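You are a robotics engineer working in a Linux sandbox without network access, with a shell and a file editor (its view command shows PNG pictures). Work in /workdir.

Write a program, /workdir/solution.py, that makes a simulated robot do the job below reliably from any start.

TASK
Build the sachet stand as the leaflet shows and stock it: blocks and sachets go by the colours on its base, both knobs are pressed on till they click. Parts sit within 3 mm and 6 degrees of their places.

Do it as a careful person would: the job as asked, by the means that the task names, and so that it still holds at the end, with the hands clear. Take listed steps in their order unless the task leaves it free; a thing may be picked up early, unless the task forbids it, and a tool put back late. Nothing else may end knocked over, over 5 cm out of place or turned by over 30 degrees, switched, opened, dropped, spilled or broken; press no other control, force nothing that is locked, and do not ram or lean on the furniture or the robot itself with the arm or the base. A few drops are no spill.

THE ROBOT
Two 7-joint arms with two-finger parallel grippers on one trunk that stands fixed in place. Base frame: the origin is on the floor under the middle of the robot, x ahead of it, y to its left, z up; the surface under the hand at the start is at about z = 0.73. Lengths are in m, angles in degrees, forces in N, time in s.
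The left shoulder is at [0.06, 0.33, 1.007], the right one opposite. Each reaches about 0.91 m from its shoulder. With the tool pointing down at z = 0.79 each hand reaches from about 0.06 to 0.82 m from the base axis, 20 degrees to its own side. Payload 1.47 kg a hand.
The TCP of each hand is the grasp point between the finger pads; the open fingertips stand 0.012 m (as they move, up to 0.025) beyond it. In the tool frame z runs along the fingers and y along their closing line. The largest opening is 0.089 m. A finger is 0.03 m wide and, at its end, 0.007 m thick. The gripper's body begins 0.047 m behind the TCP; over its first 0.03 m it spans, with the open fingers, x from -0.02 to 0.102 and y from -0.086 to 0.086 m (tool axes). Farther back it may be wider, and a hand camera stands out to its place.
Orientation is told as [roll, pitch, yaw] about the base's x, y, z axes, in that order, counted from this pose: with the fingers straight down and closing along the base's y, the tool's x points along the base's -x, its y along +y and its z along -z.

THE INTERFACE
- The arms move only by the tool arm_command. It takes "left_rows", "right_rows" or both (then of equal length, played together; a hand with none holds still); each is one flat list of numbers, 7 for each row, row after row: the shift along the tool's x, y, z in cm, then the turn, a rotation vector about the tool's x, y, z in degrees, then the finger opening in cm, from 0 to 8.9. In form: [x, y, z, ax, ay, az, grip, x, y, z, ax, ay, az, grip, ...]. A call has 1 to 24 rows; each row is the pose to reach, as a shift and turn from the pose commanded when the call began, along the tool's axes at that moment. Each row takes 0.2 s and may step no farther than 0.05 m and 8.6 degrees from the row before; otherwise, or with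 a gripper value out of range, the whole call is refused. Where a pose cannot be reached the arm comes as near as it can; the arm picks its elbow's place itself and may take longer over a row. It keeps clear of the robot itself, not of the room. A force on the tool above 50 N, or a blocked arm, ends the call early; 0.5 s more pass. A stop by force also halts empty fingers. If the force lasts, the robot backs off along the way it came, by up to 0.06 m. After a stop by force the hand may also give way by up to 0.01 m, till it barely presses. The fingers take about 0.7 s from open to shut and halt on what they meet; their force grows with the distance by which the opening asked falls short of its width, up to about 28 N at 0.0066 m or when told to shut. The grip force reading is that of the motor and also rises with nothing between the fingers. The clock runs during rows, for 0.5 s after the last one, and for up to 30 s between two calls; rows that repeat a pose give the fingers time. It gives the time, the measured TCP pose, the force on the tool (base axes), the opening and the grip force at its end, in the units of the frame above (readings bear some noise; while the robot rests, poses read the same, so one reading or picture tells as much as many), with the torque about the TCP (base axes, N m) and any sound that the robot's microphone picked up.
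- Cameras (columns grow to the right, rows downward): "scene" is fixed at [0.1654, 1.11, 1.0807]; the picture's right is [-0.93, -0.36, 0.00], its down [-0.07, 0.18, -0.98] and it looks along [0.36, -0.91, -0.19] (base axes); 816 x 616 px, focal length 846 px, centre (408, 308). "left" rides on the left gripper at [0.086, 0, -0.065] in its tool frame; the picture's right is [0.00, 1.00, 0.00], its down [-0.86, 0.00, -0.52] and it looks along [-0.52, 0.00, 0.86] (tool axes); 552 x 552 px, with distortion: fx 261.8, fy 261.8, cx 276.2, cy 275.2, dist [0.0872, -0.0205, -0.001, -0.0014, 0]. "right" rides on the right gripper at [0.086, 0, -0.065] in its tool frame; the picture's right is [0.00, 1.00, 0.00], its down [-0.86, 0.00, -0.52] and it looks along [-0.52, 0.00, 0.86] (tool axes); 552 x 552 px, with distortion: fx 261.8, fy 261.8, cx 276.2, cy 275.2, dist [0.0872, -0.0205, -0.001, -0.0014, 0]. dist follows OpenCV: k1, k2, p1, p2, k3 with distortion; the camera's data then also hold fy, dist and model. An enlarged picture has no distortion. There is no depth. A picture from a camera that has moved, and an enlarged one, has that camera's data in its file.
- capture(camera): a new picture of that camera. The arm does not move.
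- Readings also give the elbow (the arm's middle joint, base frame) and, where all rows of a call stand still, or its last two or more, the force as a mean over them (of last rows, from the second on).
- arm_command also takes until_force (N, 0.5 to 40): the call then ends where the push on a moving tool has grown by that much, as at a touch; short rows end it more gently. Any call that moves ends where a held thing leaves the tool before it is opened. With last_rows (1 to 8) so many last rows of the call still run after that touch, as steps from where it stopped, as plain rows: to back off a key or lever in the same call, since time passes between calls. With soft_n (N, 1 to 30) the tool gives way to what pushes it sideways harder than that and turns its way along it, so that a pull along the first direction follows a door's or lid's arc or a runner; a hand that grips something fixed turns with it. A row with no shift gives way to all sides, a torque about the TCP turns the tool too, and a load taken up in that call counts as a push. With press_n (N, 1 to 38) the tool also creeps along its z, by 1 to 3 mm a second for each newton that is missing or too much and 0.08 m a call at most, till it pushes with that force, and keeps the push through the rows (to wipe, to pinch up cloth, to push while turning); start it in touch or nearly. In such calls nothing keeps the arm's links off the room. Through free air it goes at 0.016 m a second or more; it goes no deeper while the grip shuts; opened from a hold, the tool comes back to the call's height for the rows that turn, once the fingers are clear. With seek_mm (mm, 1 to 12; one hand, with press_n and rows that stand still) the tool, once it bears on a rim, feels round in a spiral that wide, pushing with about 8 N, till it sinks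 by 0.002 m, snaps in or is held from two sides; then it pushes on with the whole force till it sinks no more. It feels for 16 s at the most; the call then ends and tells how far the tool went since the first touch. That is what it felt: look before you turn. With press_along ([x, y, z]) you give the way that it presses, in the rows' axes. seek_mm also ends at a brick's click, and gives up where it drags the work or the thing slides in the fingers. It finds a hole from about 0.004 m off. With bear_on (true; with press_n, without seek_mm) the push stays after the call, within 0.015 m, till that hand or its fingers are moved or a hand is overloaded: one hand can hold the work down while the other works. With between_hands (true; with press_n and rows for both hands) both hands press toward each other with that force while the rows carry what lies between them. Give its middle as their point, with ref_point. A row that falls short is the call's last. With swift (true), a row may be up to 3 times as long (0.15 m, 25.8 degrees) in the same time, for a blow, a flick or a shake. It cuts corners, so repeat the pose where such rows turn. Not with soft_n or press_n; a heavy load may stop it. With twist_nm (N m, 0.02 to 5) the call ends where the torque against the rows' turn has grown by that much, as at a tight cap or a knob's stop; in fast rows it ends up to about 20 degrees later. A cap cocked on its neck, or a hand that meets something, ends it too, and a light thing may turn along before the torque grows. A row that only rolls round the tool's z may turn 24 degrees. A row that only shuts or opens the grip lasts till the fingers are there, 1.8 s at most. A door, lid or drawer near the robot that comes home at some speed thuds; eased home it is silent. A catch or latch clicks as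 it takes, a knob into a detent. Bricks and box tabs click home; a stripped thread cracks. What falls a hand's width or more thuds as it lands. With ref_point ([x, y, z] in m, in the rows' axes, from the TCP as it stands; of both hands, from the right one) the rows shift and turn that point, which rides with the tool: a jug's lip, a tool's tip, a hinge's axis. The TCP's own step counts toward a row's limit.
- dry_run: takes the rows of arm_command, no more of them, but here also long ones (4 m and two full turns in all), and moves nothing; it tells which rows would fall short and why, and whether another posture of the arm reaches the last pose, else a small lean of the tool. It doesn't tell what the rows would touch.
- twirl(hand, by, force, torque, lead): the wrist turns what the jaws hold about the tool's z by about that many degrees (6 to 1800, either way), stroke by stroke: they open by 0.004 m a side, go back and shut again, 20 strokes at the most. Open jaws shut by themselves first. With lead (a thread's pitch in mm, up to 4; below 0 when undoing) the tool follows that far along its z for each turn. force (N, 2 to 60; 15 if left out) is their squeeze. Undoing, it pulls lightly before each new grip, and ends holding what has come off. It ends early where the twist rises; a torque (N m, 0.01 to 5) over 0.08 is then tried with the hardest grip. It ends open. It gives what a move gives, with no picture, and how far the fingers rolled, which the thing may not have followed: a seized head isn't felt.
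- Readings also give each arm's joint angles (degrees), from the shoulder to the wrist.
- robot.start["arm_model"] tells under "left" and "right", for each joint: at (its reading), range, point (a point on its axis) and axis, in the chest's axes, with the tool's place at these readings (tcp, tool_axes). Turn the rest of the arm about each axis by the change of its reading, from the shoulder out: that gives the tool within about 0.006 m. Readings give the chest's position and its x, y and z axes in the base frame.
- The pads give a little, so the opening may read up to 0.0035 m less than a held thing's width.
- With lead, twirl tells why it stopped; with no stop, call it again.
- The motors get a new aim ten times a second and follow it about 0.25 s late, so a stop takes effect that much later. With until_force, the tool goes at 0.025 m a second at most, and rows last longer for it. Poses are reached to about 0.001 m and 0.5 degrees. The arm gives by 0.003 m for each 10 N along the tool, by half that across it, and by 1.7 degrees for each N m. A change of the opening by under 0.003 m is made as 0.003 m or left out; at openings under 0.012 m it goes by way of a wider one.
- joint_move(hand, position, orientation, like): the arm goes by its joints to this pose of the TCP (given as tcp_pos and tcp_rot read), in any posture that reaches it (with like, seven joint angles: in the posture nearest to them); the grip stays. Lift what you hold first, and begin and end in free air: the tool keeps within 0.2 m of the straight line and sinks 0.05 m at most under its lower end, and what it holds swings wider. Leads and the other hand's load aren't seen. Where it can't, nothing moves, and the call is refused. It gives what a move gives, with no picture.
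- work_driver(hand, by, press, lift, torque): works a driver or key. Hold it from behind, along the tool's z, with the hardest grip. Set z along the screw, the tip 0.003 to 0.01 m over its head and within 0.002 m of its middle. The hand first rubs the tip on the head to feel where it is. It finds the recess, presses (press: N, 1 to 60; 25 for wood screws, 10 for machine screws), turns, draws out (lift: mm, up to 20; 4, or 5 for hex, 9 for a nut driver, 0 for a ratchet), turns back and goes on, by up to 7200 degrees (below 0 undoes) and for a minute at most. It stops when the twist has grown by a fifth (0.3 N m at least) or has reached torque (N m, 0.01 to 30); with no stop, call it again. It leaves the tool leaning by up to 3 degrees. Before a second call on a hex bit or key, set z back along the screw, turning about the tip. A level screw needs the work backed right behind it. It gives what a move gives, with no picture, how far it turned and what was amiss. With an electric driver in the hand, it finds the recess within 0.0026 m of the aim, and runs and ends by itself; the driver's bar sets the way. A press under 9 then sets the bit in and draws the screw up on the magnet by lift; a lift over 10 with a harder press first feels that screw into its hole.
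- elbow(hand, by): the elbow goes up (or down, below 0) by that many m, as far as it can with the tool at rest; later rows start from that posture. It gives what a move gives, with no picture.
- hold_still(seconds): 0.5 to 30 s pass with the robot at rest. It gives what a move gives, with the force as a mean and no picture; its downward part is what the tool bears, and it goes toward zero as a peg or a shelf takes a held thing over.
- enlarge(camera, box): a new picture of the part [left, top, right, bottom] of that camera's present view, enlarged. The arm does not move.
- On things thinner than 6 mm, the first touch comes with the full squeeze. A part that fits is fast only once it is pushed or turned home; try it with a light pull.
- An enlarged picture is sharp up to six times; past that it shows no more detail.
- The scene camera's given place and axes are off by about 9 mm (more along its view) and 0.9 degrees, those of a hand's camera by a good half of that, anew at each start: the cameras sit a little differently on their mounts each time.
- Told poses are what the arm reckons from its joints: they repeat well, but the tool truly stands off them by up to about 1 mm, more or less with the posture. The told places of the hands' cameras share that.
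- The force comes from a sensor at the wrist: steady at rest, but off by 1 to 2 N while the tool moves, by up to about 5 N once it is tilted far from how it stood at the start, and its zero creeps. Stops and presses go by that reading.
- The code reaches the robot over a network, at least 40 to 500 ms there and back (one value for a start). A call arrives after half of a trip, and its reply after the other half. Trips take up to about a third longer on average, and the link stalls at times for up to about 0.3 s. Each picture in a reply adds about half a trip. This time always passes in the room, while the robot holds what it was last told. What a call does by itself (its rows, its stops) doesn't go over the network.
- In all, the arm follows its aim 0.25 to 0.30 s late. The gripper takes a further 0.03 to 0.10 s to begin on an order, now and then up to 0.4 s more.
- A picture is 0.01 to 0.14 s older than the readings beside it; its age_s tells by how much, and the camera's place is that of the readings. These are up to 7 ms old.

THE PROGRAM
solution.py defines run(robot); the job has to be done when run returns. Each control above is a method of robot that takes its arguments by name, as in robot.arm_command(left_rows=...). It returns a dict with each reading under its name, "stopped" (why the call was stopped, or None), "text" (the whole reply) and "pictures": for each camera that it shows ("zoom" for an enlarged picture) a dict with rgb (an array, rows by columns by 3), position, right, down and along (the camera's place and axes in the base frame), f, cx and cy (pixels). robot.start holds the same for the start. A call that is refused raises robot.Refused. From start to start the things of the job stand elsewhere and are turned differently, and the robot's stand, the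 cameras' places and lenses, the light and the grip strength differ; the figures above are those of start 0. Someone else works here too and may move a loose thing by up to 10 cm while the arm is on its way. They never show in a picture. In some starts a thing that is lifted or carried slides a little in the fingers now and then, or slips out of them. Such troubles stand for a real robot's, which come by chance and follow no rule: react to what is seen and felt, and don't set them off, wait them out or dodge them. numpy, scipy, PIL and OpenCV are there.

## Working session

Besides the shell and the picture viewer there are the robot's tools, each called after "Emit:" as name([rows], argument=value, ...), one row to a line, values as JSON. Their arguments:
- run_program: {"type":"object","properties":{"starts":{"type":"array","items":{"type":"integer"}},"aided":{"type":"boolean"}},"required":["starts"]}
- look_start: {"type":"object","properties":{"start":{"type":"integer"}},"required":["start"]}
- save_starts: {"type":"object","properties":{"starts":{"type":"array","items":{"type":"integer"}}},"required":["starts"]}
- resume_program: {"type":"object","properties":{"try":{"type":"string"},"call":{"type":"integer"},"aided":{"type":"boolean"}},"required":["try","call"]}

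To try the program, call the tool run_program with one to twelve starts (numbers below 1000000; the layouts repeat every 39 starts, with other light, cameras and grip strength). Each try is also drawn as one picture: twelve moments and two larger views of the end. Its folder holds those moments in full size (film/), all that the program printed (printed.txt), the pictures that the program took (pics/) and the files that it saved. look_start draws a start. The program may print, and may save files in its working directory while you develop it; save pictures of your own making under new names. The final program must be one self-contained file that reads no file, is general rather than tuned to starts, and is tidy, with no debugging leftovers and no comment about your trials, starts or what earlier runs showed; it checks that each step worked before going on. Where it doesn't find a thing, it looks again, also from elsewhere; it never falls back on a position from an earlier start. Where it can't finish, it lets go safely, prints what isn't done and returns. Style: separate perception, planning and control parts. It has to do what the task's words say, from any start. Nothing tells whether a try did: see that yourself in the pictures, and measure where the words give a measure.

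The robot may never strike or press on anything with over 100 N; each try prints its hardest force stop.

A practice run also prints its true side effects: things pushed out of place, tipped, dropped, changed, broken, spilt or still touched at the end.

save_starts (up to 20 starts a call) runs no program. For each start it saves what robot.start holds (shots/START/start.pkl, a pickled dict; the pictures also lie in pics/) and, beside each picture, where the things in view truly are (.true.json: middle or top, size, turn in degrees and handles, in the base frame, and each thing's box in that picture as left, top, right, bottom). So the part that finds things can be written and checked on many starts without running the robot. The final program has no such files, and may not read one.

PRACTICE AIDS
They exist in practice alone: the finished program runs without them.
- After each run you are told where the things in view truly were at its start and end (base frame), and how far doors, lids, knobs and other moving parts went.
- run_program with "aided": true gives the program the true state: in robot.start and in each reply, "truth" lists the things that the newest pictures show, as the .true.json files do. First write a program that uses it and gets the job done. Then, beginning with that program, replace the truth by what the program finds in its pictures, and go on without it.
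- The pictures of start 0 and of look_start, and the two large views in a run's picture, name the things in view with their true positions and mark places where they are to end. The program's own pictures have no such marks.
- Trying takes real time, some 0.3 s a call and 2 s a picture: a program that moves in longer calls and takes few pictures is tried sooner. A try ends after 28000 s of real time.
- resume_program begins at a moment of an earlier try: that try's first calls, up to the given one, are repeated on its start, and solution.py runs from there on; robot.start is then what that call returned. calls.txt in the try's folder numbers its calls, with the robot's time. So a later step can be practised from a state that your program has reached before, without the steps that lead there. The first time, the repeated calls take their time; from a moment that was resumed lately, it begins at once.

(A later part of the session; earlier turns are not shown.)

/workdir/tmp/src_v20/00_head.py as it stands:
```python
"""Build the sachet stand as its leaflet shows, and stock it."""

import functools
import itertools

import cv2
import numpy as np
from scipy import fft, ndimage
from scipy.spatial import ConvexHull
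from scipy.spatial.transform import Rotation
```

```bash
cd /workdir; ls; ls src dev tmp | head -120; wc -l src/*; cat tmp/opt.py; cat dev/mk.sh; cat dev/log.sh
```

```text
dev
pics
py
runs
shots
show.py
show2.py
solution.py
src
start0
tmp
dev:
ba.py
cl.py
dbg.py
dist.sh
e1.py
e2.py
e3.py
e4.py
e5.py
e6.py
e7.py
ed.py
edges.py
explib.py
log.sh
mk.sh
mont.py
ortho0.py
pecks.sh
pics.py
rec.py
res.sh
rp.py
t1.py
t10.py
t11.py
t12.py
t13.py
t14.py
t2.py
t3.py
t4.py
t5.py
t6.py
t7.py
t8.py
t9.py
tools.py

src:
00_head.py
10_geometry.py
20_kit.py
30_edges.py
40_finding.py
42_search.py
45_scene.py
50_kinematics.py
55_planning.py
56_grasps.py
58_leaflet.py
70_control.py
80_crew.py
85_handling.py
90_task.py

tmp:
a.py
e1.py
e2.py
e3.py
e4.py
e5.py
e6.py
m.png
m2.png
opt.py
res.py
src_v20
x1.py
    12 src/00_head.py
   184 src/10_geometry.py
   144 src/20_kit.py
   273 src/30_edges.py
   148 src/40_finding.py
   175 src/42_search.py
   235 src/45_scene.py
   114 src/50_kinematics.py
   116 src/55_planning.py
   262 src/56_grasps.py
   109 src/58_leaflet.py
   185 src/70_control.py
   142 src/80_crew.py
   158 src/85_handling.py
   160 src/90_task.py
  2417 total
DROPS, LAST = range(3,17), 99
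#!/bin/bash
# mk.sh [extra files]: assemble solution.py
cd /workdir
python3 - "$@" <<'P'
import glob,sys
fs=sorted(glob.glob('src/*.py'))+sys.argv[1:]
open('solution.py','w').write('\n\n\n'.join(open(f).read().strip('\n') for f in fs)+'\n')
P
#!/bin/bash
# compact view of a run's prints: log.sh RUN[_startS] [from] [to]
f=$(ls -d /workdir/runs/$1*/ | head -1)log.txt
sed -e 's/stopped in row \([0-9]*\) ([a-z]* hand): the force on the tool chang.*/STOP \1/' -e 's/ err \[[^]]*\]//' -e 's/ T \[[^]]*\]//' -e 's/ in parent $//' -e 's/^   *//' $f | awk -v a=${2:-0} -v b=${3:-99999} '{ if (match($0,/(#|fit_)[0-9]+/)) {s=substr($0,RSTART,RLENGTH); gsub(/[^0-9]/,"",s); n=s+0} if (n>=a && n<=b) print }' | cut -c1-220
```

```bash
cd /workdir; cat src/00_head.py src/10_geometry.py src/20_kit.py
```

```text
"""Build the sachet stand as its leaflet shows, and stock it."""

import contextlib
import functools
import heapq
import itertools

import cv2
import numpy as np
from scipy import fft, ndimage
from scipy.spatial import ConvexHull
from scipy.spatial.transform import Rotation
# ----------------------------------------------------------------------------
# Geometry.  Lengths are in millimetres, angles in degrees, poses are 4x4.
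# ----------------------------------------------------------------------------

UP = np.array([0.0, 0.0, 1.0])


def pose(xyz=(0, 0, 0), yaw=0.0, pitch=0.0, roll=0.0):
    T = np.eye(4)
    T[:3, :3] = Rotation.from_euler("xyz", [roll, pitch, yaw], degrees=True).as_matrix()
    T[:3, 3] = xyz
    return T


def shift(x=0.0, y=0.0, z=0.0):
    T = np.eye(4)
    T[:3, 3] = x, y, z
    return T


def twist(v):
    """The pose made of a shift v[:3] and a rotation vector v[3:]."""
    T = shift(*v[:3])
    T[:3, :3] = cv2.Rodrigues(np.radians(np.asarray(v[3:], float)))[0]
    return T


def untwist(T):
    return np.r_[T[:3, 3], Rotation.from_matrix(T[:3, :3]).as_rotvec(degrees=True)]


def inv(T):
    out = np.eye(4)
    out[:3, :3] = T[:3, :3].T
    out[:3, 3] = -T[:3, :3].T @ T[:3, 3]
    return out


def apply(T, points):
    return np.asarray(points, float) @ T[:3, :3].T + T[:3, 3]


def gap(A, B):
    """Distance and angle between two poses."""
    v = untwist(inv(A) @ B)
    return np.linalg.norm(v[:3]), np.linalg.norm(v[3:])


def blend(A, B, s):
    return A @ twist(s * untwist(inv(A) @ B))


def raised(T, height):
    return shift(z=height) @ T


def heading(T):
    return np.degrees(np.arctan2(T[1, 0], T[0, 0]))


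def lean(T):
    return np.degrees(np.arccos(np.clip(T[2, 2], -1, 1)))


def upright(T, pivot):
    """The pose without its lean, turned about the point that high on the part."""
    return pose(apply(T, pivot * UP), heading(T)) @ shift(z=-pivot)


def wrap(angle, period=360.0):
    return (angle + period / 2) % period - period / 2


def unit(v):
    v = np.asarray(v, float)
    return v / np.maximum(np.linalg.norm(v, axis=-1, keepdims=True), 1e-12)


def box(x0, x1, y0, y1, z0, z1):
    return np.array(list(itertools.product((x0, x1), (y0, y1), (z0, z1))), float)


def loop(corners):
    corners = np.asarray(corners, float)
    return list(zip(corners, np.roll(corners, -1, axis=0)))


def rectangle(x, y, half_x, half_y, z):
    return np.array([(x + a * half_x, y + b * half_y, z) for a, b in ((1, 1), (-1, 1), (-1, -1), (1, -1))])


def circle(x, y, radius, z, n=20):
    a = np.arange(n) * 2 * np.pi / n
    return np.c_[x + radius * np.cos(a), y + radius * np.sin(a), np.full(n, z)]


def frustum_edges(top, bottom):
    return loop(top) + loop(bottom) + list(zip(top, bottom))


def sample(edges, step):
    """Evenly spaced points on the edges, and the edges' directions there."""
    points, tangents = [np.zeros((0, 3))], [np.zeros((0, 3))]
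    for a, b in edges:
        n = max(1, int(round(np.linalg.norm(b - a) / step)))
        points.append(a + (np.arange(n)[:, None] + 0.5) / n * (b - a))
        tangents.append(np.tile(unit(b - a), (n, 1)))
    return np.vstack(points), np.vstack(tangents)


def creases(hull):
    for k, (corners, beside) in enumerate(zip(hull.simplices, hull.neighbors)):
        for j in range(3):
            if beside[j] > k and hull.equations[k, :3] @ hull.equations[beside[j], :3] < 0.9999:
                yield hull.points[corners[j - 1]], hull.points[corners[j - 2]]


class Shape:
    """A rigid part: convex solids, which hide and collide, and edges, which show in pictures."""

    def __init__(self, solids, edges=(), step=3.0):
        hulls = [ConvexHull(np.asarray(s, float)) for s in solids]
        faces = [np.unique(h.equations.round(6), axis=0) for h in hulls]
        most = max(len(f) for f in faces)
        self.planes = np.array([f[np.arange(most) % len(f)] for f in faces])
        self.corners = np.vstack([h.points[h.vertices] for h in hulls])
        self.low, self.high = self.corners.min(0), self.corners.max(0)
        self.middle, self.radius = (self.low + self.high) / 2, np.linalg.norm(self.high - self.low) / 2
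        self.wire = np.vstack([self.corners, sample([e for h in hulls for e in creases(h)], 5.0)[0]])
        self.points, self.tangents = sample(edges, step)

    def outline(self, eye):
        """Edge points and their directions as seen from eye (all in the part's frame)."""
        return self.points, self.tangents

    def heights(self, points):
        return (points @ self.planes[..., :3].reshape(-1, 3).T).reshape(-1, *self.planes.shape[:2]) + self.planes[..., 3]

    def distance(self, points):
        """How far points lie outside the part (at least); negative inside."""
        return self.heights(points).max(2).min(1)

    def near(self, points, limit):
        return ((points > self.low - limit) & (points < self.high + limit)).all(1)

    def distances(self, points, limit):
        """These distances, up to limit."""
        out, near = np.full(len(points), limit), self.near(points, limit)
        out[near] = np.minimum(self.distance(points[near]), limit)
        return out

    def nearest(self, points, limit):
        """The least of these distances, or limit if that is less."""
        near = self.near(points, limit)
        return min(limit, self.distance(points[near]).min()) if near.any() else limit

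    def hides(self, points, eye, margin):
        """Which points the part, grown by margin, hides from eye."""
        off_line = np.linalg.norm(np.cross(unit(points - eye), self.middle - eye), axis=1)
        hidden = off_line < self.radius + 2 * abs(margin)
        a = self.heights(points[hidden]) - margin
        slope = self.heights(eye[None]) - margin - a
        t = -a / np.where(np.abs(slope) < 1e-9, 1e-9, slope)
        enter = np.where(slope <= -1e-9, t, 0.0).max(2).clip(0, None)
        leave = np.where(slope > -1e-9, t, 1.0).min(2).clip(None, 1)
        hidden[hidden] = (leave > enter).any(1)
        return hidden


class Turned(Shape):
    """A cylinder with a bevelled top; where its sides show depends on the eye."""

    def __init__(self, radius, shoulder, crown, height):
        rings = [(radius, 0), (radius, shoulder), (crown, height)]
        super().__init__([np.vstack([circle(0, 0, r, z, 24) for r, z in rings])],
                         loop(circle(0, 0, radius, 0, 48)) + loop(circle(0, 0, crown, height, 48)))
        self.girth, self.levels = radius, np.linspace(1, shoulder - 1, 12)

    def outline(self, eye):
        towards = np.arctan2(eye[1], eye[0])
        aside = np.arccos(self.girth / max(np.hypot(*eye[:2]), self.girth))
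        sides = [(self.girth * np.cos(a), self.girth * np.sin(a), z)
                 for a in (towards - aside, towards + aside) for z in self.levels]
        return np.vstack([self.points, sides]), np.vstack([self.tangents, np.tile(UP, (len(sides), 1))])
# ----------------------------------------------------------------------------
# The kit and the gripper.  Each part's frame lies in the middle of its foot, x along it, z up.
# ----------------------------------------------------------------------------

TABLE = 730.0
FULLY_OPEN = 88.8
BEVEL = 0.13
CAMERA = pose((86, 0, -65), yaw=90, roll=-31.13)

# Logarithms of red and of blue against green, and of the brightness against the table's.
TINTS = {"red": (0.95, -0.03, -0.5), "green": (-0.62, -0.57, -0.3), "blue": (-0.35, 0.53, -0.4),
         "walnut": (0.22, -0.18, -0.75), "oak": (0.13, -0.28, -0.1), "grey": (-0.04, 0.05, -0.7),
         "black": (-0.02, 0.04, -1.2), "paper": (-0.02, 0.0, 0.0)}
COLOURS = ("red", "green", "blue")


def slab(half_x, half_y, height, openings=(), step=3.0):
    """A cuboid with rectangular openings (x, y, half_x, half_y) in its top."""
    x, y = half_x - BEVEL, half_y - BEVEL
    edges = frustum_edges(rectangle(0, 0, x, y, height), rectangle(0, 0, x, y, 3 * BEVEL))
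    edges += [edge for opening in openings for edge in loop(rectangle(*opening, height))]
    return Shape([box(-half_x, half_x, -half_y, half_y, 0, height)], edges, step)


def plate(thickness, half_outline, pieces, step=2.5):
    """A symmetric upright plate, from the right half of its outline and convex pieces that fill it."""
    def face(corners, side):
        return np.array([(x, side * thickness / 2, z) for x, z in corners], float)

    outline = mirrored(half_outline)
    return Shape([np.vstack([face(p, 1), face(p, -1)]) for p in pieces],
                 frustum_edges(face(outline, 1), face(outline, -1)), step)


def mirrored(half):
    return [*half, *((-x, z) for x, z in half[::-1])]


def both_sides(piece):
    return [piece, [(-x, z) for x, z in piece]]


def sachet_shape():
    def sheet(half_x, y, z0, z1):
        return np.array([(half_x, y, z0), (half_x, y, z1), (-half_x, y, z1), (-half_x, y, z0)])

    rim = sheet(32.5, 0, 0, 82)
    seals = [edge for y in (-0.6, 0.6) for edge in loop(sheet(29.7, y, 3.7, 77.1))]
    return Shape([np.vstack([rim, box(-16, 16, -3.2, 3.2, 20, 58)])], loop(rim) + seals, 2.0)


def board_shape():
    half = [(28.4, 0), (30, 2.5), (30, 10), (55, 10), (55, 58.5), (53.5, 60), (47, 60), (45.5, 57),
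            (45.5, 30), (38.5, 30), (38.5, 57), (18, 135), (7, 135), (7, 159.5), (5.3, 162)]
    return plate(6, half, [mirrored([*half[:2], (30, 20)]), mirrored([(55, 10), (55, 30)]),
                           mirrored([(38.5, 10), *half[10:12]]), mirrored([(7, 100), *half[13:]]),
                           *both_sides([*half[3:8], (45.5, 10)])])


def rail_shape():
    half = [(99.8, 0), (101.5, 2.5), (101.5, 20), (108.5, 20), (108.5, 2.5), (110.2, 0), (125, 0), (125, 36), (121, 40)]
    return plate(6, half, [mirrored([*half[:2], (101.5, 40)]), mirrored([(125, 20), *half[7:]]),
                           *both_sides([*half[4:8], (108.5, 36)])])


def sign_shape():
    half = [(43.5, 0), (45, 3), (45, 43), (41, 47)]
    return plate(4, half, [mirrored(half)], 2.0)


class Kind:
    """A sort of part.

    grips:  for each line that the fingers may close along: its direction, the part's width on it,
            how far aside and how deep they may bite, and where it is centred if not in the part's middle
    entry:  how far above its seat the part first meets the stand
    feel:   how widely to feel for the opening there, along and across, if the part bears on the rim
    slack:  how far it can shift and turn once it is seated
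    marks:  points of its surface that are lighter than their images in the part turned upside down
    """

    def __init__(self, name, shape, tint=None, grips=(), entry=0.0, feel=(1, 1), turns=(0, 180),
                 slack=(0.5, 0.5, 0.1, 0.1, 0.1, 0.6), marks=()):
        self.name, self.shape, self.tint, self.grips = name, shape, tint, grips
        self.entry, self.feel, self.turns, self.slack = entry, np.array(feel), turns, slack
        self.marks, self.stands = np.array(marks, float).reshape(-1, 3), shape.high[1] > 10


POCKETS = (-66, 0, 66)
POCKET_FLOOR = 11.0
ALONG, ACROSS = (1.0, 0.0, 0.0), (0.0, 1.0, 0.0)

BASE = Kind("base", slab(125, 56, 16, [(x, 0, 26.75, 37.75) for x in POCKETS]
                         + [(x, 0, 3.4, 30.4) for x in (-105, 105)]), "walnut")
PLATE_RACK = Kind("rack of boards", slab(132.3, 72, 15, step=4), "grey")
SACHET_RACK = Kind("rack of sachets", slab(102.2, 37, 30, [(34 * (k - 2.5), 0, 7.4, 34) for k in range(6)]), "grey")
BLOCK = Kind("block", slab(37, 26, 36, [(0, y, 34, 7.4) for y in (-13.5, 13.5)], 2.0), None,
             [(ACROSS, 52, (0, 10, 20, 34), (14, 20, 26)), (ALONG, 74, (0, 10, 22), (14, 20, 26)),
              (UP, 36, (0, 20, 34), (14, 26))], 5)
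SACHET = Kind("sachet", sachet_shape(), None,
              [(ACROSS, 6.4, (0, 12, 24), (23, 28)), (ALONG, 65, (0, 12, 24), (2, 3.5, 7, 12)),
               (UP, 82, (0, 16), (2, 3.5, 7, 12))], 32, (1.5, 0),
              marks=list(itertools.product((-21, -18, 18, 21), (-4.5, 4.5), (47, 50, 53))))
BOARD = Kind("end board", board_shape(), "oak",
             [(ACROSS, 6, (0, 12, 24, 36), (30, 40, 52)), (ALONG, 14, (0, 5, 10), (3.5, 5, 9, 14)),
              (ALONG, 60, (15,), (3.5, 5, 9)), (UP, 50, (51, 58), (3.5, 5, 9), 35)], 10, (0.3, 1),
             slack=(0.3, 0.3, 0.1, 0.6, 0.1, 0.4))
RAIL = Kind("side rail", rail_shape(), "oak",
            [(ACROSS, 6, (0, 33), (9, 14)), (ACROSS, 6, range(72, 128, 4), (16, 24, 32)),
             (UP, 40, (0, 25, 50, 80), (3.5, 5, 9, 14))], 50)
BAR = Kind("top bar", slab(125, 15, 12, [(0, 0, 45.5, 2.45), (-105, 0, 3.55, 7.7), (105, 0, 3.55, 7.7)], 2.0), "oak",
           [(ACROSS, 30, (0, 16, 32, 64), (10.5, 8.5)), (UP, 12, (0, 32, 64), (14, 22))], 27, (1, 0.5),
           slack=(0.7, 0.6, 0.3, 0.5, 0.1, 0.3))
KNOB = Kind("knob", Turned(13, 17, 11, 21), "walnut",
            [((np.cos(a), np.sin(a), 0.0), 26, (0, 4, 8, 11, 16), (8, 11, 14, 17)) for a in np.radians(range(0, 180, 30))],
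            15, (1.5, 1.5), range(0, 360, 30))
SIGN = Kind("sign", sign_shape(), "black",
            [(ACROSS, 4, (0, 12, 24, 36), (18, 26)), (UP, 47, (0, 14, 28), (2, 3, 7, 12))], 8, (0.3, 1),
            marks=list(itertools.product(range(-22, 23, 2), (-2.5, 2.5), (35, 38))))

PLATE_SLOTS = [(SIGN, shift(0, -57, 5)), (BOARD, shift(-68, -19, 5)), (BOARD, shift(68, -19, 5)),
               (RAIL, shift(0, 19, 5)), (RAIL, shift(0, 57, 5))]
SACHET_SLOTS = [pose((34 * (k - 2.5), 0, 4), 90) for k in range(6)]


def fingertip(opening):
    """How far the fingertips stand beyond the TCP."""
    return np.sqrt(55 ** 2 - (opening / 2 - 8) ** 2) - 30


@functools.lru_cache(maxsize=None)
def gripper_shape(opening, pads=True, camera=True):
    h, t = opening / 2, fingertip(opening)
    elbow_y, elbow_z = np.interp(opening, (0, 50, 89), (53, 72, 86)), np.interp(opening, (0, 50, 89), (-42, -54, -70))
    link = [(h + 3, t - 46), (h + 14, t - 37), (h + 18, t - 43), (elbow_y, elbow_z + 4), (50, -85), (30, -50)]
    solids = [box(-32, 32, -52, 52, -130, -44), box(-48, 48, -50, 50, -290, -130), box(-62, -30, -20, 20, -122, -78)]
    for side in (1, -1):
        solids.append(np.array([(x, side * y, z) for y, z in link for x in (-13, 13)]))
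        solids.append(box(-8.5, 8.5, side * (h + 7), side * (h + 13), t - 40, t - 10))
        if pads:
            solids.append(box(-15.3, 15.3, side * h, side * (h + 7), t - 45, t))
    if camera:
        solids.append(np.vstack([box(68, 106, -17, 17, -92, -47), box(30, 35, -8, 8, -130, -115)]))
    return Shape(solids)
```

```bash
cd /workdir; cat src/30_edges.py src/40_finding.py
```

```text
# ----------------------------------------------------------------------------
# Perception, part 1: cameras, and fitting the parts' edges to pictures.
# ----------------------------------------------------------------------------

FIXED = (0,) * 6


class Frame:
    """A pose within its parent.  A fit may move it from its prior by about its spread."""

    def __init__(self, T=None, parent=None, spread=FIXED):
        self.T, self.parent = np.eye(4) if T is None else T.copy(), parent
        self.loosen(spread)

    def loosen(self, spread):
        self.prior, self.spread = self.T.copy(), np.array(spread, float)

    @property
    def world(self):
        return self.T if self.parent is None else self.parent.world @ self.T

    @property
    def chain(self):
        return [self] + ([] if self.parent is None else self.parent.chain)

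    def attach(self, parent, world=None):
        world = self.world if world is None else world
        self.T, self.parent = world.copy() if parent is None else inv(parent.world) @ world, parent


class Body(Frame):
    """A shape at a pose.  A fit seeks its edges, unless it only stands in the way."""

    def __init__(self, shape, T, parent=None):
        super().__init__(T, parent)
        self.shape, self.sought = shape, False
        self.seen = self.matched = 0

    @property
    def support(self):
        return self.matched / max(self.seen, 1)

    @property
    def corners(self):
        return apply(self.world, self.shape.corners)

    @property
    def middle(self):
        return apply(self.world, self.shape.middle)


class View:
    """A picture and its camera: the told place, corrected for the mount and for the drift of the arm."""

    def __init__(self, picture, mount, drift=None):
        self.rgb = np.ascontiguousarray(picture["rgb"])
        self.size = np.array(self.rgb.shape[1::-1])
        self.focal = np.array([picture["f"], picture.get("fy", picture["f"])], float)
        self.centre = np.array([picture["cx"], picture["cy"]]) - 0.5
        self.dist = np.asarray(picture.get("dist", np.zeros(5)), float)
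        camera = shift(*(1000 * np.asarray(picture["position"])))
        axes = np.array([picture["right"], picture["down"], picture["along"]]).T
        camera[:3, :3] = Rotation.from_matrix(axes).as_matrix()
        self.told, self.mount, self.drift, self.screens = camera @ inv(CAMERA), mount, drift or Frame(), []
        self.tone = cv2.GaussianBlur(np.log(self.rgb.astype(np.float32) + 14), (0, 0), 0.8)
        self.grain = 1.5 * float(np.median(np.abs(np.diff(self.tone, axis=1)).mean(2))) + 0.001

    @property
    def tool(self):
        return self.told @ self.drift.T

    @property
    def T(self):
        return self.tool @ CAMERA @ self.mount.T

    def pixels(self, local):
        """Pixels of points given in the camera's frame; far outside the picture where they are out of sight."""
        n = local[..., :2] / np.maximum(local[..., 2:], 1.0)
        r2 = (n ** 2).sum(-1, keepdims=True)
        k1, k2, p1, p2, k3 = self.dist
        skew = 2 * n * (n @ [p2, p1])[..., None] + r2 * [p2, p1]
        bent = n * (1 + r2 * (k1 + r2 * (k2 + r2 * k3))) + skew
        return np.where(r2 < 3.5, bent, n * 10) * self.focal + self.centre

    def project(self, points):
        return self.pixels(apply(inv(self.T), points))

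    def rays(self, pixels):
        K = np.array([[self.focal[0], 0, self.centre[0]], [0, self.focal[1], self.centre[1]], [0, 0, 1]])
        n = cv2.undistortPoints(np.asarray(pixels, float).reshape(-1, 1, 2), K, self.dist)[:, 0]
        return np.c_[n, np.ones(len(n))] @ self.T[:3, :3].T

    def on_level(self, pixels, z):
        rays, eye = self.rays(pixels), self.T[:3, 3]
        return eye + rays * ((z - eye[2]) / rays[:, 2:])

    def inside(self, pixels, border=2):
        return ((pixels > border) & (pixels < self.size - 1 - border)).all(-1)

    def shows(self, points, bodies=()):
        """Which points are in the picture, hidden neither by the grippers nor by the bodies."""
        shown = self.inside(self.project(points))
        eye = self.T[:3, 3]
        for other in [*bodies, *self.screens]:
            back = inv(other.world)
            margin = -0.25 if other.sought else 1.0
            shown[shown] = ~other.shape.hides(apply(back, points[shown]), apply(back, eye), margin)
        return shown


def lookup(image, pixels):
    """Interpolated values of the image at an (a, b, 2) array of pixels."""
    return cv2.remap(image, pixels.astype(np.float32), None, cv2.INTER_LINEAR, borderMode=cv2.BORDER_REPLICATE)


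class Trace:
    """The edge points of one body in one view, and the steps of tone found across them."""

    def __init__(self, view, body, points, tangents, reach):
        self.view, self.body = view, body
        relative = inv(view.T) @ body.world
        local = apply(relative, points)
        pixels = view.pixels(local)
        along = view.pixels(apply(relative, points + 0.5 * tangents)) - pixels
        zoom = view.focal[0] / np.maximum(local[:, 2], 1.0)
        keep = np.linalg.norm(along, axis=1) > 0.12 * zoom
        self.points, self.origin, self.zoom = points[keep], pixels[keep], zoom[keep]
        self.count = len(self.points)
        if not self.count:
            return
        along = unit(along[keep])
        self.normals = np.c_[-along[:, 1], along[:, 0]]
        self.half = int(np.clip(reach * np.median(self.zoom), 3, 80)) + 3
        across = np.arange(-self.half - 1, self.half + 2)
        lines = self.origin[:, None] + across[:, None] * self.normals[:, None]
        tone = np.mean([lookup(view.tone, lines + s * along[:, None]) for s in (-3, -1.5, 0, 1.5, 3)], axis=0)
        slope = np.sqrt((((tone[:, 2:] - tone[:, :-2]) / 2) ** 2).mean(2)) * view.inside(lines[:, 1:-1], 1)
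        left, middle, right = slope[:, :-2], slope[:, 1:-1], slope[:, 2:]
        peak = np.where((middle > left) & (middle >= right), middle, 0)
        best = np.argsort(-peak, axis=1)[:, :8]
        left, middle, right, peak = (np.take_along_axis(a, best, 1) for a in (left, middle, right, peak))
        self.steps = best + 1 - self.half + (right - left) / np.maximum(4 * middle - 2 * left - 2 * right, 1e-9)
        near = ndimage.maximum_filter1d(slope, 9, axis=1)[:, 1:-1]
        contrast = (peak / np.maximum(np.take_along_axis(near, best, 1), 1e-9)) ** 0.7
        excess = np.clip(peak - 1.2 * view.grain, 0, None)
        self.strength = contrast * excess / (excess + 2.0 * view.grain + 0.004)

    def offsets(self):
        """Where the edge points now fall along their search lines, and how that changes with each frame."""
        view, camera = self.view, self.view.T
        local = apply(inv(camera) @ self.body.world, self.points)
        pixels = view.pixels(local)
        g = np.stack([((view.pixels(local + 0.01 * e) - pixels) * self.normals).sum(1) / 0.01
                      for e in np.eye(3)], axis=1)
        slopes = {}
        for frame, T, sign in [(view.mount, camera, -1), (view.drift, view.tool, -1),
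                               *((frame, frame.world, 1) for frame in self.body.chain)]:
            back = inv(T) @ camera
            own = sign * g @ back[:3, :3].T
            slopes[frame] = slopes.get(frame, 0) + np.c_[own, np.radians(np.cross(apply(back, local), own))]
        return ((pixels - self.origin) * self.normals).sum(1), slopes

    def match(self, offsets, width):
        """The way from each point to its most likely step of tone, in pixels, and the trust in that."""
        ways = self.steps - offsets[:, None]
        trust = self.strength * np.exp(-0.5 * (ways / self.width(width)[:, None]) ** 2)
        best = trust.argmax(1)[:, None]
        return np.take_along_axis(ways, best, 1)[:, 0], np.take_along_axis(trust, best, 1)[:, 0]

    def width(self, millimetres):
        return np.hypot(millimetres * self.zoom, 0.6)

    def scores(self, moves, width):
        """How well the edges would fit if the points were moved by each row of moves (pixels)."""
        line = np.arange(-2 * self.half, 2 * self.half + 1) / 2
        table = (self.strength[:, :, None] * np.exp(
            -0.5 * ((self.steps[:, :, None] - line) / self.width(width)[:, None, None]) ** 2)).max(1)
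        table[:, [0, -1]] = 0
        index = np.clip(np.rint(2 * moves + 2 * self.half).astype(np.int32), 0, len(line) - 1)
        return table[np.arange(self.count), index].sum(1)


def trace_all(views, bodies, reach, carrier=None):
    """The traces of the sought bodies, or only those that move with the frame carrier."""
    traces = []
    for view in views:
        sought = [b for b in bodies if b.sought and carrier in (None, view.drift, *b.chain)]
        if not sought:
            continue
        outlines = [b.shape.outline(apply(inv(b.world), view.T[:3, 3])) for b in sought]
        shown = view.shows(np.vstack([apply(b.world, o[0]) for b, o in zip(sought, outlines)]), bodies)
        parts = np.split(shown, np.cumsum([len(o[0]) for o in outlines])[:-1])
        traces += [Trace(view, b, o[0][keep], o[1][keep], reach)
                   for b, o, keep in zip(sought, outlines, parts) if keep.any()]
    return [t for t in traces if t.count]


def hunt(views, bodies, frame, spans, rounds=3, pull=0.01, draws=2500):
    """Search widely for the frame's pose, within spans (shifts and turns about its own axes)."""
    spans, back = np.array(spans, float), inv(frame.world)
    radius = max((np.linalg.norm(apply(back, b.corners), axis=1).mean() for b in bodies if frame in b.chain), default=0)
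    size = max(spans[:3].max(), np.radians(spans[3:].max()) * radius)
    traces = trace_all(views, bodies, 1.6 * size, frame)
    if not traces:
        return
    slopes = [t.offsets()[1][frame] for t in traces]
    random = np.random.default_rng(0)
    leaders, scale = np.zeros((1, 6)), 1.0
    for _ in range(rounds):
        tries = leaders[random.integers(len(leaders), size=draws)] + scale * spans * random.uniform(-1, 1, (draws, 6))
        tries = np.vstack([leaders, tries.clip(-spans, spans)])
        width = max(0.12 * scale * size, 0.25)
        score = sum(t.scores(tries @ s.T, width) for t, s in zip(traces, slopes))
        score = score * (1 - pull * ((tries / np.maximum(spans, 1e-9)) ** 2).sum(1))
        leaders = tries[np.argsort(-score)[:draws // 150]]
        scale *= 0.35
    frame.T = frame.T @ twist(leaders[0])


def hunt_from(views, bodies, frame, starts, spans):
    """Search from each of the starts and keep the best pose: the present one, unless another is clearly better."""
    results = []
    for k, T in enumerate([frame.T, *starts]):
        frame.T = T.copy()
        if k:
            hunt(views, bodies, frame, spans, 2)
        if not any(max(gap(frame.T, other)) < 0.7 for _, other in results):
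            frame.prior = frame.T.copy()
            results.append((refine(views, bodies, (0.6, 0.3), frame) * (1.0 if k else 1.04), frame.T))
    frame.T = max(results, key=lambda r: r[0])[1]
    frame.prior = frame.T.copy()


def refine(views, bodies, widths=(0.8, 0.4, 0.2), only=None):
    """Adjust the loose frames together, or only one, till the edges lie on the steps of tone.  Returns how well."""
    frames = [*(f for b in bodies if b.sought for f in b.chain), *(v.mount for v in views), *(v.drift for v in views)]
    frames = [f for f in dict.fromkeys(frames) if f.spread.any() and only in (None, f)]
    columns = {f: 6 * k + np.arange(6) for k, f in enumerate(frames)}
    stiffness = np.concatenate([1 / np.maximum(f.spread, 1e-4) ** 2 for f in frames] + [np.zeros(0)])
    for width in widths:
        traces = trace_all(views, bodies, 3 * width, only)
        for _ in range(3 if frames else 0):
            H = np.diag(stiffness)
            g = -stiffness * np.concatenate([untwist(inv(f.prior) @ f.T) for f in frames])
            for trace in traces:
                offsets, slopes = trace.offsets()
                ways, trust = trace.match(offsets, width)
                loose = [f for f in slopes if f in columns]
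                if loose:
                    J, index = np.hstack([slopes[f] for f in loose]), np.concatenate([columns[f] for f in loose])
                    weighted = J.T * (trust / (2 * trace.width(width)) ** 2)
                    H[np.ix_(index, index)] += weighted @ J
                    g[index] += weighted @ ways
            step = np.linalg.solve(H, g)
            for frame in frames:
                frame.T = frame.T @ twist(step[columns[frame]])
    for body in bodies:
        body.seen = body.matched = 0
    total = 0.0
    for trace in traces:
        trust = trace.match(trace.offsets()[0], 0.3)[1]
        trace.body.seen += trace.count
        trace.body.matched += int((trust > 0.2).sum())
        total += trust.sum()
    return total / (sum(t.count for t in traces) + 30)


def prepare(bodies, spreads):
    """Set up a fit: the frames in spreads are loose, and what rides on them shows its edges."""
    for frame in dict.fromkeys([*spreads, *(f for b in bodies for f in b.chain)]):
        frame.loosen(spreads.get(frame, FIXED))
    for body in bodies:
        body.sought = any(f in spreads for f in body.chain)
# ----------------------------------------------------------------------------
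# Perception, part 2: finding parts on the table, and telling their colours.
# ----------------------------------------------------------------------------

CELL = 2.0
GRID = np.stack(np.meshgrid(np.arange(260, 1020, CELL), np.arange(-560, 560, CELL), indexing="ij"), axis=-1)


class Thing(Body):
    """A part of the kit, where it is believed to be."""

    def __init__(self, kind, T, parent=None, colour=None):
        super().__init__(kind.shape, T, parent)
        self.kind, self.colour, self.home, self.lost = kind, colour, None, False

    def __str__(self):
        return f"{self.colour} {self.kind.name}" if self.colour else self.kind.name

    @property
    def tint(self):
        return self.colour or self.kind.tint


def tint_of(tone, table=0.0):
    return np.stack([tone[..., 0] - tone[..., 1], tone[..., 2] - tone[..., 1], tone[..., 1] - table], axis=-1)


def likeness(tint, name):
    """How much the tints look like the named one, from 0 to 1."""
    leeway = (0.35, 0.3, 1.5) if name in COLOURS else (0.14, 0.14, 0.5)
    return np.exp(-0.5 * (((tint - TINTS[name]) / leeway) ** 2).sum(-1))


def colour_at(views, points, bodies):
    """The kit colour that most of the visible points show, or None."""
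    votes = np.zeros(len(COLOURS))
    for view in views:
        shown = points[view.shows(points, bodies)]
        if len(shown):
            tint = tint_of(lookup(view.tone, view.project(shown)[None])[0])[:, :2]
            keys = np.array([TINTS[c][:2] for c in COLOURS])
            votes += ((unit(tint) @ unit(keys).T > 0.9) & (tint @ unit(keys).T > 0.35)).sum(0)
    return COLOURS[votes.argmax()] if votes.max() >= 5 and votes.max() > 0.7 * votes.sum() else None


def level(height):
    return np.dstack([GRID, np.full(GRID.shape[:2], TABLE + height)])


def cells_shown(view, height, bodies=()):
    coarse = level(height)[::4, ::4]
    shown = view.shows(coarse.reshape(-1, 3), bodies).reshape(coarse.shape[:2])
    return ndimage.binary_erosion(shown).repeat(4, 0).repeat(4, 1)


class Layer:
    """A picture laid flat on one level above the table, with the directions of its edges."""

    def __init__(self, view, height):
        self.shown = cells_shown(view, height)
        tone = lookup(view.tone, view.project(level(height)))
        wood = self.shown & (tone[..., 1] - tone[..., 2] > 0.15) & (tone[..., 0] > tone[..., 1] - 0.05)
        self.tint = tint_of(tone, np.median(tone[wood, 1]) if wood.any() else 4.7)
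        on_table = ndimage.uniform_filter(wood.astype(float), 90) > 0.15 * ndimage.uniform_filter(self.shown * 1.0, 90)
        self.wood = wood
        self.shown &= on_table | (height == 0)
        slope = np.gradient(tone, axis=0) + 1j * np.gradient(tone, axis=1)
        doubled = (slope ** 2).mean(2)
        size = np.abs(doubled) + 1e-9
        self.edges = (doubled / size * np.sqrt(size) / (np.sqrt(size) + 0.04) * self.shown).astype(np.complex64)

    def fit(self, points, tangents, yaws):
        """For each cell, how well the edges fit there at the best of the yaws, and that yaw."""
        size = [fft.next_fast_len(n + 70) for n in self.edges.shape]
        spectrum = fft.fft2(ndimage.gaussian_filter(self.edges, 0.7), size)
        lengthwise = np.abs(tangents[:, 0]) > np.abs(tangents[:, 1])
        weights = 1 / np.sqrt(np.where(lengthwise, lengthwise.sum(), (~lengthwise).sum()))
        weights /= weights.sum()
        best, which = np.full(self.edges.shape, -1.0), np.zeros(self.edges.shape)
        for yaw in yaws:
            turn = np.exp(1j * np.radians(yaw))
            at, way = (points @ [1, 1j, 0]) * turn / CELL, (tangents @ [1, 1j, 0]) * turn
            template = np.zeros(size, np.complex64)
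            np.add.at(template, (np.rint(at.real).astype(int), np.rint(at.imag).astype(int)), -weights * way ** 2)
            score = fft.ifft2(spectrum * fft.fft2(template).conj()).real[:best.shape[0], :best.shape[1]]
            which[score > best] = yaw
            best = np.maximum(best, score)
        return best, which


def sightings(view, kind, rest, tints, count=3):
    """The likeliest poses of a part that lies on the table like rest, as (score, pose, tint)."""
    top = apply(rest, kind.shape.corners)[:, 2].max()
    points, tangents = kind.shape.outline(apply(inv(rest), 1e4 * UP))
    points, tangents = apply(rest, points), tangents @ rest[:3, :3].T
    uppermost = (np.abs(tangents[:, 2]) < 0.2) & (points[:, 2] > top - 1)
    points, tangents = points[uppermost], tangents[uppermost]
    reach = np.linalg.norm(points[:, :2], axis=1).max()
    period = 180 if lean(rest) < 1 else 360
    yaws = [0] if kind is KNOB and lean(rest) < 1 else np.arange(0, period, np.degrees(5 / reach))
    layer = Layer(view, top)
    fit, yaw = layer.fit(points, tangents, yaws)
    found = []
    for tint in tints:
        paint = ndimage.gaussian_filter(likeness(layer.tint, tint), np.ptp(points[:, :2], axis=0).min() / CELL / 4)
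        score = fit * (0.15 + paint)
        for _ in range(count):
            cell = np.unravel_index(score.argmax(), score.shape)
            found.append((score[cell], pose((*GRID[cell], TABLE), yaw[cell]) @ rest, tint))
            score[np.linalg.norm(GRID - GRID[cell], axis=-1) < 15] = 0
    return found


def bare_table(views, things):
    """The cells of the table on which nothing stands but the known things."""
    shown = strange = 0
    for view in views:
        layer = Layer(view, 0)
        behind = ndimage.binary_dilation(layer.shown & ~cells_shown(view, 0, things), iterations=4)
        shown = shown + layer.shown
        strange = strange + (layer.shown & ~behind & ~(layer.wood & (likeness(layer.tint, "oak") > 0.2)))
    bare = ndimage.median_filter(strange < 0.4 * shown, 3)
    bare[:int(np.median(bare.argmax(0)[np.abs(GRID[0, :, 1]) < 300]))] = False
    return bare


def find_leaflet(views, base):
    """The room that the leaning leaflet behind the base takes up, or None if it does not show."""
    paper = np.zeros(GRID.shape[:2], bool)
    for view in views:
        layer = Layer(view, 0)
        paper |= layer.shown & (likeness(layer.tint, "paper") > 0.45) & (layer.tint[..., 2] > -0.12 - layer.tint[..., 1])
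    paper &= GRID[..., 0] > base.T[0, 3] + 60
    labels, count = ndimage.label(ndimage.binary_opening(paper, np.ones((3, 3))))
    sizes = ndimage.sum(paper, labels, range(1, count + 1))
    patch = np.isin(labels, 1 + np.flatnonzero(sizes > 600)) & (np.abs(GRID[..., 1] - base.T[1, 3]) < 380)
    columns = np.flatnonzero(patch.any(0))
    if len(columns) < 30:
        return None
    x, y = GRID[patch.argmax(0)[columns], columns].T
    slopes = np.radians(np.arange(-25, 25.1, 1))
    ahead = x * np.cos(slopes)[:, None] + y * np.sin(slopes)[:, None]
    foot = np.percentile(ahead, 8, axis=1)
    best = (np.abs(ahead - foot[:, None]) < 4).sum(1).argmax()
    T = pose((0, 0, TABLE), np.degrees(slopes[best])) @ shift(foot[best])
    side = apply(inv(T), np.c_[x, y, x])[:, 1]
    wedge = [(a, b, z) for a, z in ((0, 0), (0, 6), (165, 260), (260, 260), (260, 0)) for b in (side.min() - 15, side.max() + 15)]
    return Body(Shape([wedge]), T)
```

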